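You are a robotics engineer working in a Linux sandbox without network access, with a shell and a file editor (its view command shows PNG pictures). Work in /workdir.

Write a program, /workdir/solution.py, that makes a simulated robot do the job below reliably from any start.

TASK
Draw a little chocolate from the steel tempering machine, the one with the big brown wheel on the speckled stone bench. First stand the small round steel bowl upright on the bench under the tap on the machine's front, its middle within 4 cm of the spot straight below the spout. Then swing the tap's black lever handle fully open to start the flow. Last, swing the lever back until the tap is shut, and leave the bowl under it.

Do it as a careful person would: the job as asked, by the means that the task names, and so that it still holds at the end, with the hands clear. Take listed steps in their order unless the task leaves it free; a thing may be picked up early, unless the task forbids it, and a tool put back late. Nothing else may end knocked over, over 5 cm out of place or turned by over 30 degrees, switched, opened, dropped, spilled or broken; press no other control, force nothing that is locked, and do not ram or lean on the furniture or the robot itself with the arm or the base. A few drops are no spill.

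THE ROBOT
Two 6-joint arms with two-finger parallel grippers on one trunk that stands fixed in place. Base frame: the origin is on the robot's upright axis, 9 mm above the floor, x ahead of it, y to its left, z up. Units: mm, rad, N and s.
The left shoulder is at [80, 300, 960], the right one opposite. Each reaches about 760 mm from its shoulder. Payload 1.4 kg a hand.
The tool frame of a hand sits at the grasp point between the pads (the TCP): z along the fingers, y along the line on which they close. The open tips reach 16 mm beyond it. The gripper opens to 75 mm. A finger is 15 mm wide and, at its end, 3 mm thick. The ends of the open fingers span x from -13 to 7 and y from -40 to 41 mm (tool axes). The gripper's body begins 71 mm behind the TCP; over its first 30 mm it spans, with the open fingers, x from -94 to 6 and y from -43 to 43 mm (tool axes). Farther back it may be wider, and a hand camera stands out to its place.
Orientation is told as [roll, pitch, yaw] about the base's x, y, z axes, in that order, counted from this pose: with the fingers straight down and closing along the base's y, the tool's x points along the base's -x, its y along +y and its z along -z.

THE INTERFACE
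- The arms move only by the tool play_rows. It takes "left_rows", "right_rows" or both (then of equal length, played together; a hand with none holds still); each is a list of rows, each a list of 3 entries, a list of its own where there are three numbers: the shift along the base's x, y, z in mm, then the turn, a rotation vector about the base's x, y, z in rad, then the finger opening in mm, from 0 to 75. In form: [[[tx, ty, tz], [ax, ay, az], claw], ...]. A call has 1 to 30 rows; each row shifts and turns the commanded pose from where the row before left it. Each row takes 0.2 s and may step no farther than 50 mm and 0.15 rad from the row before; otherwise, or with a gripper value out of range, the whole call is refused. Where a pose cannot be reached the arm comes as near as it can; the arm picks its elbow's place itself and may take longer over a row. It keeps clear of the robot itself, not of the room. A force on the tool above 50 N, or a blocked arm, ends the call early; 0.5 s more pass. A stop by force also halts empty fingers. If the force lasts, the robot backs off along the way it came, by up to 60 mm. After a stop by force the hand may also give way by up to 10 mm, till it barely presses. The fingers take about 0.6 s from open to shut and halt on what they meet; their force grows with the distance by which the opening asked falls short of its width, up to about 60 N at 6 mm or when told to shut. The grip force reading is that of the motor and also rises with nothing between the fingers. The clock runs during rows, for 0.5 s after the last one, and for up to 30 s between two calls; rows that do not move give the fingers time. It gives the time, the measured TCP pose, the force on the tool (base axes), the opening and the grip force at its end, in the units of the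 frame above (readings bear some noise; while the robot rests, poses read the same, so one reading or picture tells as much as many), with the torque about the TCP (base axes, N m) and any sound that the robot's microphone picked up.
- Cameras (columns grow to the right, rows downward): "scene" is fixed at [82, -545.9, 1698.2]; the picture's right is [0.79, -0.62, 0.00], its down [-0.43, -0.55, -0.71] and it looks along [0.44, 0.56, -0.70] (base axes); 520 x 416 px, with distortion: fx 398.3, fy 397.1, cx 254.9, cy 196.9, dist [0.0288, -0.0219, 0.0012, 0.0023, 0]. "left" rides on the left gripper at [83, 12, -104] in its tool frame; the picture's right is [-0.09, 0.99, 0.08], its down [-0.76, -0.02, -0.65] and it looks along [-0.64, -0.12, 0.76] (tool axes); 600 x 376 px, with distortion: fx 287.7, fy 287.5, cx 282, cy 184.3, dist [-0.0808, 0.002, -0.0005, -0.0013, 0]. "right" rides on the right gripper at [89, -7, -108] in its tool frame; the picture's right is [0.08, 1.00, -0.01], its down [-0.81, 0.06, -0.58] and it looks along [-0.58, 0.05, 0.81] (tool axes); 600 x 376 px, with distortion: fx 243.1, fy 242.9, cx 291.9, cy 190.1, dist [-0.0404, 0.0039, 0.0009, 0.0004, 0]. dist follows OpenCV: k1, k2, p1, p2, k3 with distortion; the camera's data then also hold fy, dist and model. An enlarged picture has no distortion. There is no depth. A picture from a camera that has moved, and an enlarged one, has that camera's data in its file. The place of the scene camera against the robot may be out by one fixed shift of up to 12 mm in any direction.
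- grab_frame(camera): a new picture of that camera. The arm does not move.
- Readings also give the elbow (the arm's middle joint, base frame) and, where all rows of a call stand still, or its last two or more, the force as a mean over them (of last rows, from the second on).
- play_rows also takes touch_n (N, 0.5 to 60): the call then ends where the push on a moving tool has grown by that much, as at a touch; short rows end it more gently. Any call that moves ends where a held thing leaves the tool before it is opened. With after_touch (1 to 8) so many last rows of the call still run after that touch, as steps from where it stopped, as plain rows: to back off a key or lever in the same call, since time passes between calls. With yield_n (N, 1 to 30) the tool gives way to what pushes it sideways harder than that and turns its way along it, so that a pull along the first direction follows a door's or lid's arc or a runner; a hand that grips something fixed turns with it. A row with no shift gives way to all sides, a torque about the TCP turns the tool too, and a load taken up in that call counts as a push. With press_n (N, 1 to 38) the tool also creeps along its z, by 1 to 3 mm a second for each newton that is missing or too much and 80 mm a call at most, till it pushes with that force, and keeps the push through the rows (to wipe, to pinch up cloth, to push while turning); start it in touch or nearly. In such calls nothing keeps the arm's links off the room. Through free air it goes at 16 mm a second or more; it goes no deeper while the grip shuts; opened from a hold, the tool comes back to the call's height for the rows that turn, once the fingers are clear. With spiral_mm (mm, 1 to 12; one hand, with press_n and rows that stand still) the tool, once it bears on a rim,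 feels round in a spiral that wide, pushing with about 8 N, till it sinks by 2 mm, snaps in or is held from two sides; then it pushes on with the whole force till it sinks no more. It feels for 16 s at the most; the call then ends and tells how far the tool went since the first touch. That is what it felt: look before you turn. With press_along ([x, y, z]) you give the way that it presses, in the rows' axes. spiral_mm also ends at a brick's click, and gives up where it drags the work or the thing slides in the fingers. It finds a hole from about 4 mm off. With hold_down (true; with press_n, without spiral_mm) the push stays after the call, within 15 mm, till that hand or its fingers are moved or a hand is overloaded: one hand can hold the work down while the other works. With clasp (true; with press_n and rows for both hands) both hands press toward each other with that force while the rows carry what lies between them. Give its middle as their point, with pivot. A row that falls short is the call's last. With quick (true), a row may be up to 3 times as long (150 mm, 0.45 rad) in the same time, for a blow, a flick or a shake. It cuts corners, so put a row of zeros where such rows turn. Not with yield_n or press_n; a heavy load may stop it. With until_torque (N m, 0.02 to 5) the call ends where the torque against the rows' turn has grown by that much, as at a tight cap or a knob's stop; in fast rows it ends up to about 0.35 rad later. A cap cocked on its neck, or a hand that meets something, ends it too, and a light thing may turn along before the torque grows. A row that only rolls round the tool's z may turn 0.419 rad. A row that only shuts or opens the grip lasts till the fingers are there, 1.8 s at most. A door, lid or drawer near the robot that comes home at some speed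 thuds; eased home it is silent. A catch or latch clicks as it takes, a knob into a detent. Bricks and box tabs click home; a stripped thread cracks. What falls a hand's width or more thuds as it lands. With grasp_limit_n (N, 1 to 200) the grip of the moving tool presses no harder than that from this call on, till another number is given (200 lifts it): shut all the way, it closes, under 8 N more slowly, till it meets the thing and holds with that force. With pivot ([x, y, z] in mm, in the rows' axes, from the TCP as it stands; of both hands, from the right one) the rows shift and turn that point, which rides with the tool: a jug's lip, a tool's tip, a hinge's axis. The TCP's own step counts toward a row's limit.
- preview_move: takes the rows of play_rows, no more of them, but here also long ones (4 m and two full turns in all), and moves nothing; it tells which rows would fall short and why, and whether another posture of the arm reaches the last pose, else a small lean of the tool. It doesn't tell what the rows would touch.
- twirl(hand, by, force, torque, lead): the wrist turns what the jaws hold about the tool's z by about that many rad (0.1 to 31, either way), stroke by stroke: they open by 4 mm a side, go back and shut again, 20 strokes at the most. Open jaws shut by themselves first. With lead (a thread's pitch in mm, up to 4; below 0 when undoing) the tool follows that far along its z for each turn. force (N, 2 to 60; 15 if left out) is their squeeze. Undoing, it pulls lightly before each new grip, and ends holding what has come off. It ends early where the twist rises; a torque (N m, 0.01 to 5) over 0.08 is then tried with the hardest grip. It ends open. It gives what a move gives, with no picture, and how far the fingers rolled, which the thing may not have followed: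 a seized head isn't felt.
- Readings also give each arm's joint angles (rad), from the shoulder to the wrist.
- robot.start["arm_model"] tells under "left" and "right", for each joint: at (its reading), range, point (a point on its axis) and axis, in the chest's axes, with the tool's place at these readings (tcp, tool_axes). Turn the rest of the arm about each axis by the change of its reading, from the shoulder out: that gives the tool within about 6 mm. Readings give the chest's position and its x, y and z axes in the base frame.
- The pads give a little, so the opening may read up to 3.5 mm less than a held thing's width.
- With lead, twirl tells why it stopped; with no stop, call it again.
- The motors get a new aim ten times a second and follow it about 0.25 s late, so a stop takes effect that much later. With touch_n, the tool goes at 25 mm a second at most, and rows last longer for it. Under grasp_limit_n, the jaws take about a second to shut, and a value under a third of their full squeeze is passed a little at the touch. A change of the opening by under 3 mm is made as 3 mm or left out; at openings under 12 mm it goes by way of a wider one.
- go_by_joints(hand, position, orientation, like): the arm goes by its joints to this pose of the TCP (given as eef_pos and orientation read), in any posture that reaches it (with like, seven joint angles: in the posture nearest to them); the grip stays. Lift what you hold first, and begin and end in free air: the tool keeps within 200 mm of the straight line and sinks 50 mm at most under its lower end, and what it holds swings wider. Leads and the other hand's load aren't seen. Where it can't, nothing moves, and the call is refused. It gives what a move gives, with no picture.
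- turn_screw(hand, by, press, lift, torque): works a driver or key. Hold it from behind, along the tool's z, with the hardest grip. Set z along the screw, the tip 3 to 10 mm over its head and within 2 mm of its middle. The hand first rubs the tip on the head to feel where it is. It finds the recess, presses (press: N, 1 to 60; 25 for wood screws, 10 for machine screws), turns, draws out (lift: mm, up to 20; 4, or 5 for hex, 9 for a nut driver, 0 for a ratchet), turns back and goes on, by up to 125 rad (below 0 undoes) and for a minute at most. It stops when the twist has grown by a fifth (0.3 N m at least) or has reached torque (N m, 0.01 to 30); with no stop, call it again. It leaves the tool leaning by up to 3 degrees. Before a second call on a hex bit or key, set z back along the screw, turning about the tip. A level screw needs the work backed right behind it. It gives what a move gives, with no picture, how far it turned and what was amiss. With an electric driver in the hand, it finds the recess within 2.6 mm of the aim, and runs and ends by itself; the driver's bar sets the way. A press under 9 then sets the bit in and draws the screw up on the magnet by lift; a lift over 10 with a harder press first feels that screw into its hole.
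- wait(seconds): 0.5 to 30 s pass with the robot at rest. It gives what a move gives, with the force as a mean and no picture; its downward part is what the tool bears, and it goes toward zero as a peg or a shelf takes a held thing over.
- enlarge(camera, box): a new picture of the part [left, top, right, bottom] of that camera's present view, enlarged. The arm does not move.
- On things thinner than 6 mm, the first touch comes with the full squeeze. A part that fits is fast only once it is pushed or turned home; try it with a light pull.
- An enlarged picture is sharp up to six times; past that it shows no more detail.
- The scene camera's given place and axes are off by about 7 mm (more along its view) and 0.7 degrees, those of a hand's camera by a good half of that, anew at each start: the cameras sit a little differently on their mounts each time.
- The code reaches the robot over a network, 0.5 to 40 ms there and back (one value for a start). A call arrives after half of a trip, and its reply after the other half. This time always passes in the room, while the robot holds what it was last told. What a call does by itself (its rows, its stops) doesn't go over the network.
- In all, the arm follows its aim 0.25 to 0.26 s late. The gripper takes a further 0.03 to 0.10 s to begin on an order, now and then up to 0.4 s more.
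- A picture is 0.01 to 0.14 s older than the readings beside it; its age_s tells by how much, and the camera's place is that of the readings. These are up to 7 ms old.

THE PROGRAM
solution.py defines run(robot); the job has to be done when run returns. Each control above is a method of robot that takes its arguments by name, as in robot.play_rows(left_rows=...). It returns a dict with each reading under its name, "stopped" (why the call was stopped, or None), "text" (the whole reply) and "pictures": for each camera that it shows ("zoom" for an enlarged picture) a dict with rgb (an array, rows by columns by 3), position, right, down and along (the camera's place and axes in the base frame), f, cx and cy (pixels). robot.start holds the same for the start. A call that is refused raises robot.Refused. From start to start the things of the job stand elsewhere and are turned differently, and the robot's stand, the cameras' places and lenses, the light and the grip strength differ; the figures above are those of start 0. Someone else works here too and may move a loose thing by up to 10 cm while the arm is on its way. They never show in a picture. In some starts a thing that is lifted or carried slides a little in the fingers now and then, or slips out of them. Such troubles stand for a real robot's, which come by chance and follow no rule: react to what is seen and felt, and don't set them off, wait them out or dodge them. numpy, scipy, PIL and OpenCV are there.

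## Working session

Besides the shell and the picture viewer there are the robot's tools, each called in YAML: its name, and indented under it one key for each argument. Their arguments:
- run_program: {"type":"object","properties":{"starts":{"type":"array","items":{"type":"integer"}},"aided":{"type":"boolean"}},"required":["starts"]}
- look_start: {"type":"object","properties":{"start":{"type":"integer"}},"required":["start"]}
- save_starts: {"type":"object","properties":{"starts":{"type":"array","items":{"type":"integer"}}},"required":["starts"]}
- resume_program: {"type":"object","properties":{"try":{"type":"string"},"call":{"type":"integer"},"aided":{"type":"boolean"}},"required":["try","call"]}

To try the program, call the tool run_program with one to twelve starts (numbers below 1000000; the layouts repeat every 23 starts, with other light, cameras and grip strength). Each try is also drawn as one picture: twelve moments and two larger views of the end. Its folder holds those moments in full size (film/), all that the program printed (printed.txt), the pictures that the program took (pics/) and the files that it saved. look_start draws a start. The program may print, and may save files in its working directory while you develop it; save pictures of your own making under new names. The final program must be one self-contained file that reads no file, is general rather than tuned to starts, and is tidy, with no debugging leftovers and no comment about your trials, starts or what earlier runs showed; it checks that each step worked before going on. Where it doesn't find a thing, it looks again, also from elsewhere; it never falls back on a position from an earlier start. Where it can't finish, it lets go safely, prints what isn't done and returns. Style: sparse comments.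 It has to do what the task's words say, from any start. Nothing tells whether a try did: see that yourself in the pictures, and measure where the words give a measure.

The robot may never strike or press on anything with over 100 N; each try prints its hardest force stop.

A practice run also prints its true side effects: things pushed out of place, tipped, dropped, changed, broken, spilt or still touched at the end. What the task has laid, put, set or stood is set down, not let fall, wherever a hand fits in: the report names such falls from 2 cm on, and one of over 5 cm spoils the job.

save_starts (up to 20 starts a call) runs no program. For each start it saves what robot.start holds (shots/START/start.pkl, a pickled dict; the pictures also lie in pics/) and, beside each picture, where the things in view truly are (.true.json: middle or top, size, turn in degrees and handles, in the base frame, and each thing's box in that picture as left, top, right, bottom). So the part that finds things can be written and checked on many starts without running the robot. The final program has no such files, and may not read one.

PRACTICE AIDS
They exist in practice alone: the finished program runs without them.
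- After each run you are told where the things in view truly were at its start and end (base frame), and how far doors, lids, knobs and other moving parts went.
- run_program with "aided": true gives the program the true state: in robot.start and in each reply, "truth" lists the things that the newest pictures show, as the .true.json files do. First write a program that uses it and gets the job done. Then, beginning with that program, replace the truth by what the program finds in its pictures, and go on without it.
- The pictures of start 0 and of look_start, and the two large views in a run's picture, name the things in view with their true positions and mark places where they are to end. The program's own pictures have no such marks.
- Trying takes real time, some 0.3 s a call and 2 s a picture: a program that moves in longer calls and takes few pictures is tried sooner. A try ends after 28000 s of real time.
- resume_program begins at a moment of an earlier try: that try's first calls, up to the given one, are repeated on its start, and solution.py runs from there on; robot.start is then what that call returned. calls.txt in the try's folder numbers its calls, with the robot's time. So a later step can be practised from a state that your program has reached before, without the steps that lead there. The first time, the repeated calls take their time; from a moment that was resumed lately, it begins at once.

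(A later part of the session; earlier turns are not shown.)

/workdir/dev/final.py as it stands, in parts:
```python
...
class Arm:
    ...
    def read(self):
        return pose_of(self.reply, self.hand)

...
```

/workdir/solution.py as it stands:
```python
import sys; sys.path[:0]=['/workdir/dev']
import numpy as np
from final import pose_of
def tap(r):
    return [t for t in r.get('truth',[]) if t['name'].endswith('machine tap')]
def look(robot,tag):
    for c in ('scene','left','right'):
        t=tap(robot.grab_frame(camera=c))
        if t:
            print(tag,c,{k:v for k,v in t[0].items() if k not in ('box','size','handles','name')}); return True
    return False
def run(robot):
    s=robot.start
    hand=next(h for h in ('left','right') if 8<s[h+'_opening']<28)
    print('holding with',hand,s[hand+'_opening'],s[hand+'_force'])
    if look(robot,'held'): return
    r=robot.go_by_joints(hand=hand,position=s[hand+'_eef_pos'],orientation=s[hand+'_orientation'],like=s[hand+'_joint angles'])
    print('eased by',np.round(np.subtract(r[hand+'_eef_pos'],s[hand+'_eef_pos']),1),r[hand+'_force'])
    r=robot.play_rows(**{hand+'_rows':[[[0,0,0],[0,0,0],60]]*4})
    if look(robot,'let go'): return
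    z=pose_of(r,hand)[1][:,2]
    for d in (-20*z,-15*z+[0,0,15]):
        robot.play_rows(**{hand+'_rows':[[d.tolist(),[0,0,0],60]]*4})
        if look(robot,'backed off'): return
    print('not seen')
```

resume_program:
  try: "021_start467"
  call: 212
  aided: true

```text
start 467: the program ran to its end; ended at 172 s after 2 calls; force stops 0; side effects: melter tap is still touched; picture: runs/029_start467/film.png
truly, at the start (base frame, mm): 
truly, at the end (base frame, mm): 
truly, parts that move: chocolate tempering machine tap turns from 0 (shut) to 50 (open) degrees: 0 at the start, 0 to 50 on the way, 50 at the end; chocolate tempering machine heat dial turns from 0 (shut) to 120 (open) degrees: 60 at the start, 60 to 60 on the way, 60 at the end; chocolate tempering machine wheel switch turns from 0 (shut) to 90 (open) degrees: -0 at the start, -0 to -0 on the way, -0 at the end; chocolate bench first drawer slides from 0 (shut) to 324 (open) mm: 0 at the start, 0 to 0 on the way, 0 at the end; chocolate tempering machine wheel turns from 0 (shut) to 360 (open) degrees: 0 at the start, 0 to 0 on the way, 0 at the end; chocolate bench second drawer slides from 0 (shut) to 324 (open) mm: 0 at the start, 0 to 0 on the way, 0 at the end
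holding with left 14.8 [16.1, 0.1, 5.7]
held left {'centre': [623.0, -27.0, 981.0], 'moves': 'turns', 'axis': [0.1, -0.99, 0.0], 'pivot': [648.0, -24.0, 961.0], 'now': 50.0, 'shut_open': [0.0, 50.0]}
```

```bash
cd /workdir && python - <<'E'
s=open('solution.py').read()
if 'far back' not in s:
    s=s.replace("    print('not seen')\n","""    for d in ([-35,-25,10],[-30,-20,0]):
        robot.play_rows(**{hand+'_rows':[[d,[0,0,0],60]]*3})
        if look(robot,'far back'): return
    print('not seen')
""")
open('solution.py','w').write(s)
E
tail -8 solution.py; md5sum dev/final.py
```

```text
    z=pose_of(r,hand)[1][:,2]
    for d in (-20*z,-15*z+[0,0,15]):
        robot.play_rows(**{hand+'_rows':[[d.tolist(),[0,0,0],60]]*4})
        if look(robot,'backed off'): return
    for d in ([-35,-25,10],[-30,-20,0]):
        robot.play_rows(**{hand+'_rows':[[d,[0,0,0],60]]*3})
        if look(robot,'far back'): return
    print('not seen')
2cc9a03fe6cc6b4df3d40cfa20d67324  dev/final.py
```

resume_program:
  try: "022_start460"
  call: 313
  aided: true

```text
start 460: the program ran to its end; ended at 259 s after 18 calls; force stops 0; side effects: none; picture: runs/030_start460/film.png
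truly, at the start (base frame, mm): ganache bowl middle [603.0, 186.0, 955.0], turned 77.0 degrees; spot under the chocolate tap top [679.0, -103.0, 924.0], turned -93.0 degrees; chocolate tempering machine tap middle [689.0, -104.0, 1166.0], turned to 0.0 degrees (shut 0.0, open 50.0); extract bottle middle [536.0, -261.0, 978.0], turned 116.0 degrees; filled chocolate mould middle [611.0, -367.0, 934.0], turned 68.0 degrees; tumbler middle [749.0, 299.0, 971.0], turned -176.0 degrees; chocolate bench first drawer middle [686.0, 76.0, 794.0], slid to 0.0 (shut 0.0, open 365.0); chocolate bench second drawer middle [658.0, -437.0, 794.0], slid to 0.0 (shut 0.0, open 365.0); chocolate tempering machine heat dial middle [754.0, 152.0, 1017.0], turned to 60.0 degrees (shut 0.0, open 120.0); chocolate tempering machine wheel switch middle [750.0, 64.0, 1017.0], turned to 0.0 degrees (shut 0.0, open 90.0)
truly, at the end (base frame, mm): ganache bowl middle [673.0, -98.0, 955.0], turned 73.0 degrees; chocolate tempering machine tap middle [660.0, -102.0, 1152.0], turned to 50.0 degrees (shut 0.0, open 50.0); extract bottle middle [536.0, -261.0, 978.0], turned 116.0 degrees; filled chocolate mould middle [611.0, -367.0, 934.0], turned 68.0 degrees; chocolate tempering machine wheel switch middle [750.0, 64.0, 1017.0], turned to 0.0 degrees (shut 0.0, open 90.0)
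truly, parts that move: chocolate tempering machine tap turns from 0 (shut) to 50 (open) degrees: 0 at the start, 0 to 50 on the way, 50 at the end; chocolate bench first drawer slides from 0 (shut) to 365 (open) mm: 0 at the start, 0 to 0 on the way, 0 at the end; chocolate bench second drawer slides from 0 (shut) to 365 (open) mm: 0 at the start, 0 to 0 on the way, 0 at the end; chocolate tempering machine heat dial turns from 0 (shut) to 120 (open) degrees: 60 at the start, 60 to 60 on the way, 60 at the end; chocolate tempering machine wheel switch turns from 0 (shut) to 90 (open) degrees: 0 at the start, 0 to 0 on the way, 0 at the end
holding with right 16.2 [22.5, 2.8, 5.4]
eased by [ 1.1 -2.5 -0.1] [-1.7, -1.8, 0.6]
far back scene {'centre': [660.0, -102.0, 1152.0], 'moves': 'turns', 'axis': [-0.05, -1.0, 0.0], 'pivot': [689.0, -104.0, 1128.0], 'now': 50.0, 'shut_open': [0.0, 50.0]}
```

```bash
cd /workdir && cp dev/final.py solution.py && md5sum solution.py runs/023_start482/solution.py && grep -c 'DEBUG\|truth\|sys\.path' solution.py; head -3 solution.py; tail -12 solution.py
```

```text
2cc9a03fe6cc6b4df3d40cfa20d67324  solution.py
2cc9a03fe6cc6b4df3d40cfa20d67324  runs/023_start482/solution.py
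0
"""Stands the steel bowl under the tempering machine's tap, opens the tap fully and shuts it again."""
from contextlib import suppress
from itertools import product


def run(robot):
    job = Job(robot)
    try:
        job.do()
    except (Trouble, robot.Refused) as trouble:
        steps = {"standing the bowl under the tap": job.placed, "drawing chocolate with the tap fully open": job.opened and job.drawn,
                 "shutting the tap": job.shut}
        print(f"Stopped because {trouble}. Not done:", "; ".join(step for step, done in steps.items() if not done) or "clearing the hands")
    else:
        print("The bowl stands under the tap with chocolate in it, and the tap is shut.")
```

run_program:
  starts: [694,698,707]

```text
start 694: the program ran to its end; ended at 259 s after 321 calls; force stops 0; side effects: none; picture: runs/031_start694/film.png
truly, at the start (base frame, mm): ganache bowl middle [559.0, 253.0, 1040.0], turned 67.0 degrees; spot under the chocolate tap top [627.0, -51.0, 1006.0], turned -93.0 degrees; chocolate tempering machine tap middle [637.0, -52.0, 1268.0], turned to 0.0 degrees (shut 0.0, open 50.0); filled chocolate mould middle [555.0, -333.0, 1017.0], turned 73.0 degrees; chocolate bench second drawer middle [604.0, -396.0, 866.0], slid to 0.0 (shut 0.0, open 377.0); chocolate bench first drawer middle [635.0, 133.0, 866.0], slid to 0.0 (shut 0.0, open 377.0); extract bottle middle [607.0, 99.0, 1066.0], turned -63.0 degrees
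truly, at the end (base frame, mm): ganache bowl middle [617.0, -47.0, 1040.0], turned 69.0 degrees; spot under the chocolate tap top [627.0, -51.0, 1006.0], turned -93.0 degrees; chocolate tempering machine tap middle [637.0, -52.0, 1268.0], turned to -0.0 degrees (shut 0.0, open 50.0); filled chocolate mould middle [555.0, -333.0, 1017.0], turned 73.0 degrees; extract bottle middle [607.0, 99.0, 1066.0], turned -63.0 degrees
truly, parts that move: chocolate tempering machine tap turns from 0 (shut) to 50 (open) degrees: 0 at the start, 0 to 50 on the way, -0 at the end; chocolate bench second drawer slides from 0 (shut) to 377 (open) mm: 0 at the start, 0 to 0 on the way, 0 at the end; chocolate bench first drawer slides from 0 (shut) to 377 (open) mm: 0 at the start, 0 to 0 on the way, 0 at the end; chocolate tempering machine heat dial turns from 0 (shut) to 120 (open) degrees: 60 at the start, 60 to 60 on the way, 60 at the end; chocolate tempering machine wheel switch turns from 0 (shut) to 90 (open) degrees: -0 at the start, -0 to -0 on the way, -0 at the end; chocolate tempering machine wheel turns from 0 (shut) to 360 (open) degrees: -0 at the start, -0 to -0 on the way, -0 at the end
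The bowl stands under the tap with chocolate in it, and the tap is shut.

start 698: the program ran to its end; ended at 267 s after 323 calls; force stops 0; side effects: none; picture: runs/031_start698/film.png
truly, at the start (base frame, mm): ganache bowl middle [620.0, 228.0, 898.0], turned 103.0 degrees; spot under the chocolate tap top [694.0, -88.0, 869.0], turned -89.0 degrees; chocolate tempering machine tap middle [704.0, -88.0, 1093.0], turned to 0.0 degrees (shut 0.0, open 50.0); filled chocolate mould middle [656.0, -258.0, 878.0], turned 35.0 degrees; extract bottle middle [568.0, 71.0, 924.0], turned 35.0 degrees; chocolate bench second drawer middle [697.0, -387.0, 749.0], slid to 0.0 (shut 0.0, open 326.0); chocolate tempering machine heat dial middle [746.0, 144.0, 955.0], turned to 60.0 degrees (shut 0.0, open 120.0); chocolate bench first drawer middle [690.0, 71.0, 749.0], slid to 0.0 (shut 0.0, open 326.0); chocolate tempering machine wheel switch middle [747.0, 65.0, 955.0], turned to 0.0 degrees (shut 0.0, open 90.0); vibrating table speed dial middle [711.0, -616.0, 915.0], turned to 0.0 degrees (shut 0.0, open 120.0)
truly, at the end (base frame, mm): ganache bowl middle [685.0, -85.0, 898.0], turned 102.0 degrees; spot under the chocolate tap top [694.0, -88.0, 869.0], turned -89.0 degrees; chocolate tempering machine tap middle [704.0, -88.0, 1093.0], turned to -0.0 degrees (shut 0.0, open 50.0)
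truly, parts that move: chocolate tempering machine tap turns from 0 (shut) to 50 (open) degrees: 0 at the start, 0 to 50 on the way, -0 at the end; chocolate bench second drawer slides from 0 (shut) to 326 (open) mm: 0 at the start, 0 to 0 on the way, 0 at the end; chocolate tempering machine heat dial turns from 0 (shut) to 120 (open) degrees: 60 at the start, 60 to 60 on the way, 60 at the end; chocolate bench first drawer slides from 0 (shut) to 326 (open) mm: 0 at the start, 0 to 0 on the way, 0 at the end; chocolate tempering machine wheel switch turns from 0 (shut) to 90 (open) degrees: 0 at the start, 0 to 0 on the way, 0 at the end; vibrating table speed dial turns from 0 (shut) to 120 (open) degrees: 0 at the start, 0 to 0 on the way, 0 at the end; ice cream churn door turns from 0 (shut) to 110 (open) degrees: 0 at the start, 0 to 0 on the way, 0 at the end; ice cream churn stop button slides from 0 (shut) to 4 (open) mm: -0 at the start, -0 to -0 on the way, -0 at the end
The bowl stands under the tap with chocolate in it, and the tap is shut.

start 707: the program ran to its end; ended at 264 s after 314 calls; force stops 0; side effects: none; picture: runs/031_start707/film.png
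truly, at the start (base frame, mm): ganache bowl middle [188.0, 603.0, 938.0], turned 139.0 degrees; spot under the chocolate tap top [482.0, 439.0, 908.0], turned -41.0 degrees; chocolate tempering machine tap middle [488.0, 446.0, 1144.0], turned to 0.0 degrees (shut 0.0, open 50.0); chocolate tempering machine heat dial middle [336.0, 640.0, 999.0], turned to 60.0 degrees (shut 0.0, open 120.0); drink bottle middle [285.0, 472.0, 1002.0], turned 93.0 degrees; fruit puree tub middle [291.0, 802.0, 963.0], turned 41.0 degrees; chocolate tempering machine wheel switch middle [399.0, 586.0, 999.0], turned to 0.0 degrees (shut 0.0, open 90.0); chocolate bench first drawer middle [354.0, 546.0, 782.0], slid to 0.0 (shut 0.0, open 340.0); extract bottle middle [-215.0, 902.0, 1011.0], turned -14.0 degrees; extract bottle middle [-154.0, 1008.0, 1011.0], turned 81.0 degrees; extract bottle middle [-300.0, 863.0, 1011.0], turned 59.0 degrees
truly, at the end (base frame, mm): ganache bowl middle [479.0, 422.0, 938.0], turned 127.0 degrees; spot under the chocolate tap top [482.0, 439.0, 908.0], turned -41.0 degrees; chocolate tempering machine tap middle [488.0, 446.0, 1144.0], turned to -0.0 degrees (shut 0.0, open 50.0); drink bottle middle [285.0, 472.0, 1002.0], turned 93.0 degrees; chocolate tempering machine wheel switch middle [399.0, 586.0, 999.0], turned to 0.0 degrees (shut 0.0, open 90.0); chocolate tempering machine heat dial middle [336.0, 640.0, 999.0], turned to 60.0 degrees (shut 0.0, open 120.0)
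truly, parts that move: chocolate tempering machine tap turns from 0 (shut) to 50 (open) degrees: 0 at the start, 0 to 50 on the way, -0 at the end; chocolate tempering machine heat dial turns from 0 (shut) to 120 (open) degrees: 60 at the start, 60 to 60 on the way, 60 at the end; chocolate tempering machine wheel switch turns from 0 (shut) to 90 (open) degrees: 0 at the start, 0 to 0 on the way, 0 at the end; chocolate bench first drawer slides from 0 (shut) to 340 (open) mm: 0 at the start, 0 to 0 on the way, 0 at the end; chocolate bench second drawer slides from 0 (shut) to 340 (open) mm: 0 at the start, 0 to 0 on the way, 0 at the end; chocolate tempering machine wheel turns from 0 (shut) to 360 (open) degrees: -0 at the start, -0 to -0 on the way, -0 at the end
The bowl stands under the tap with chocolate in it, and the tap is shut.
```

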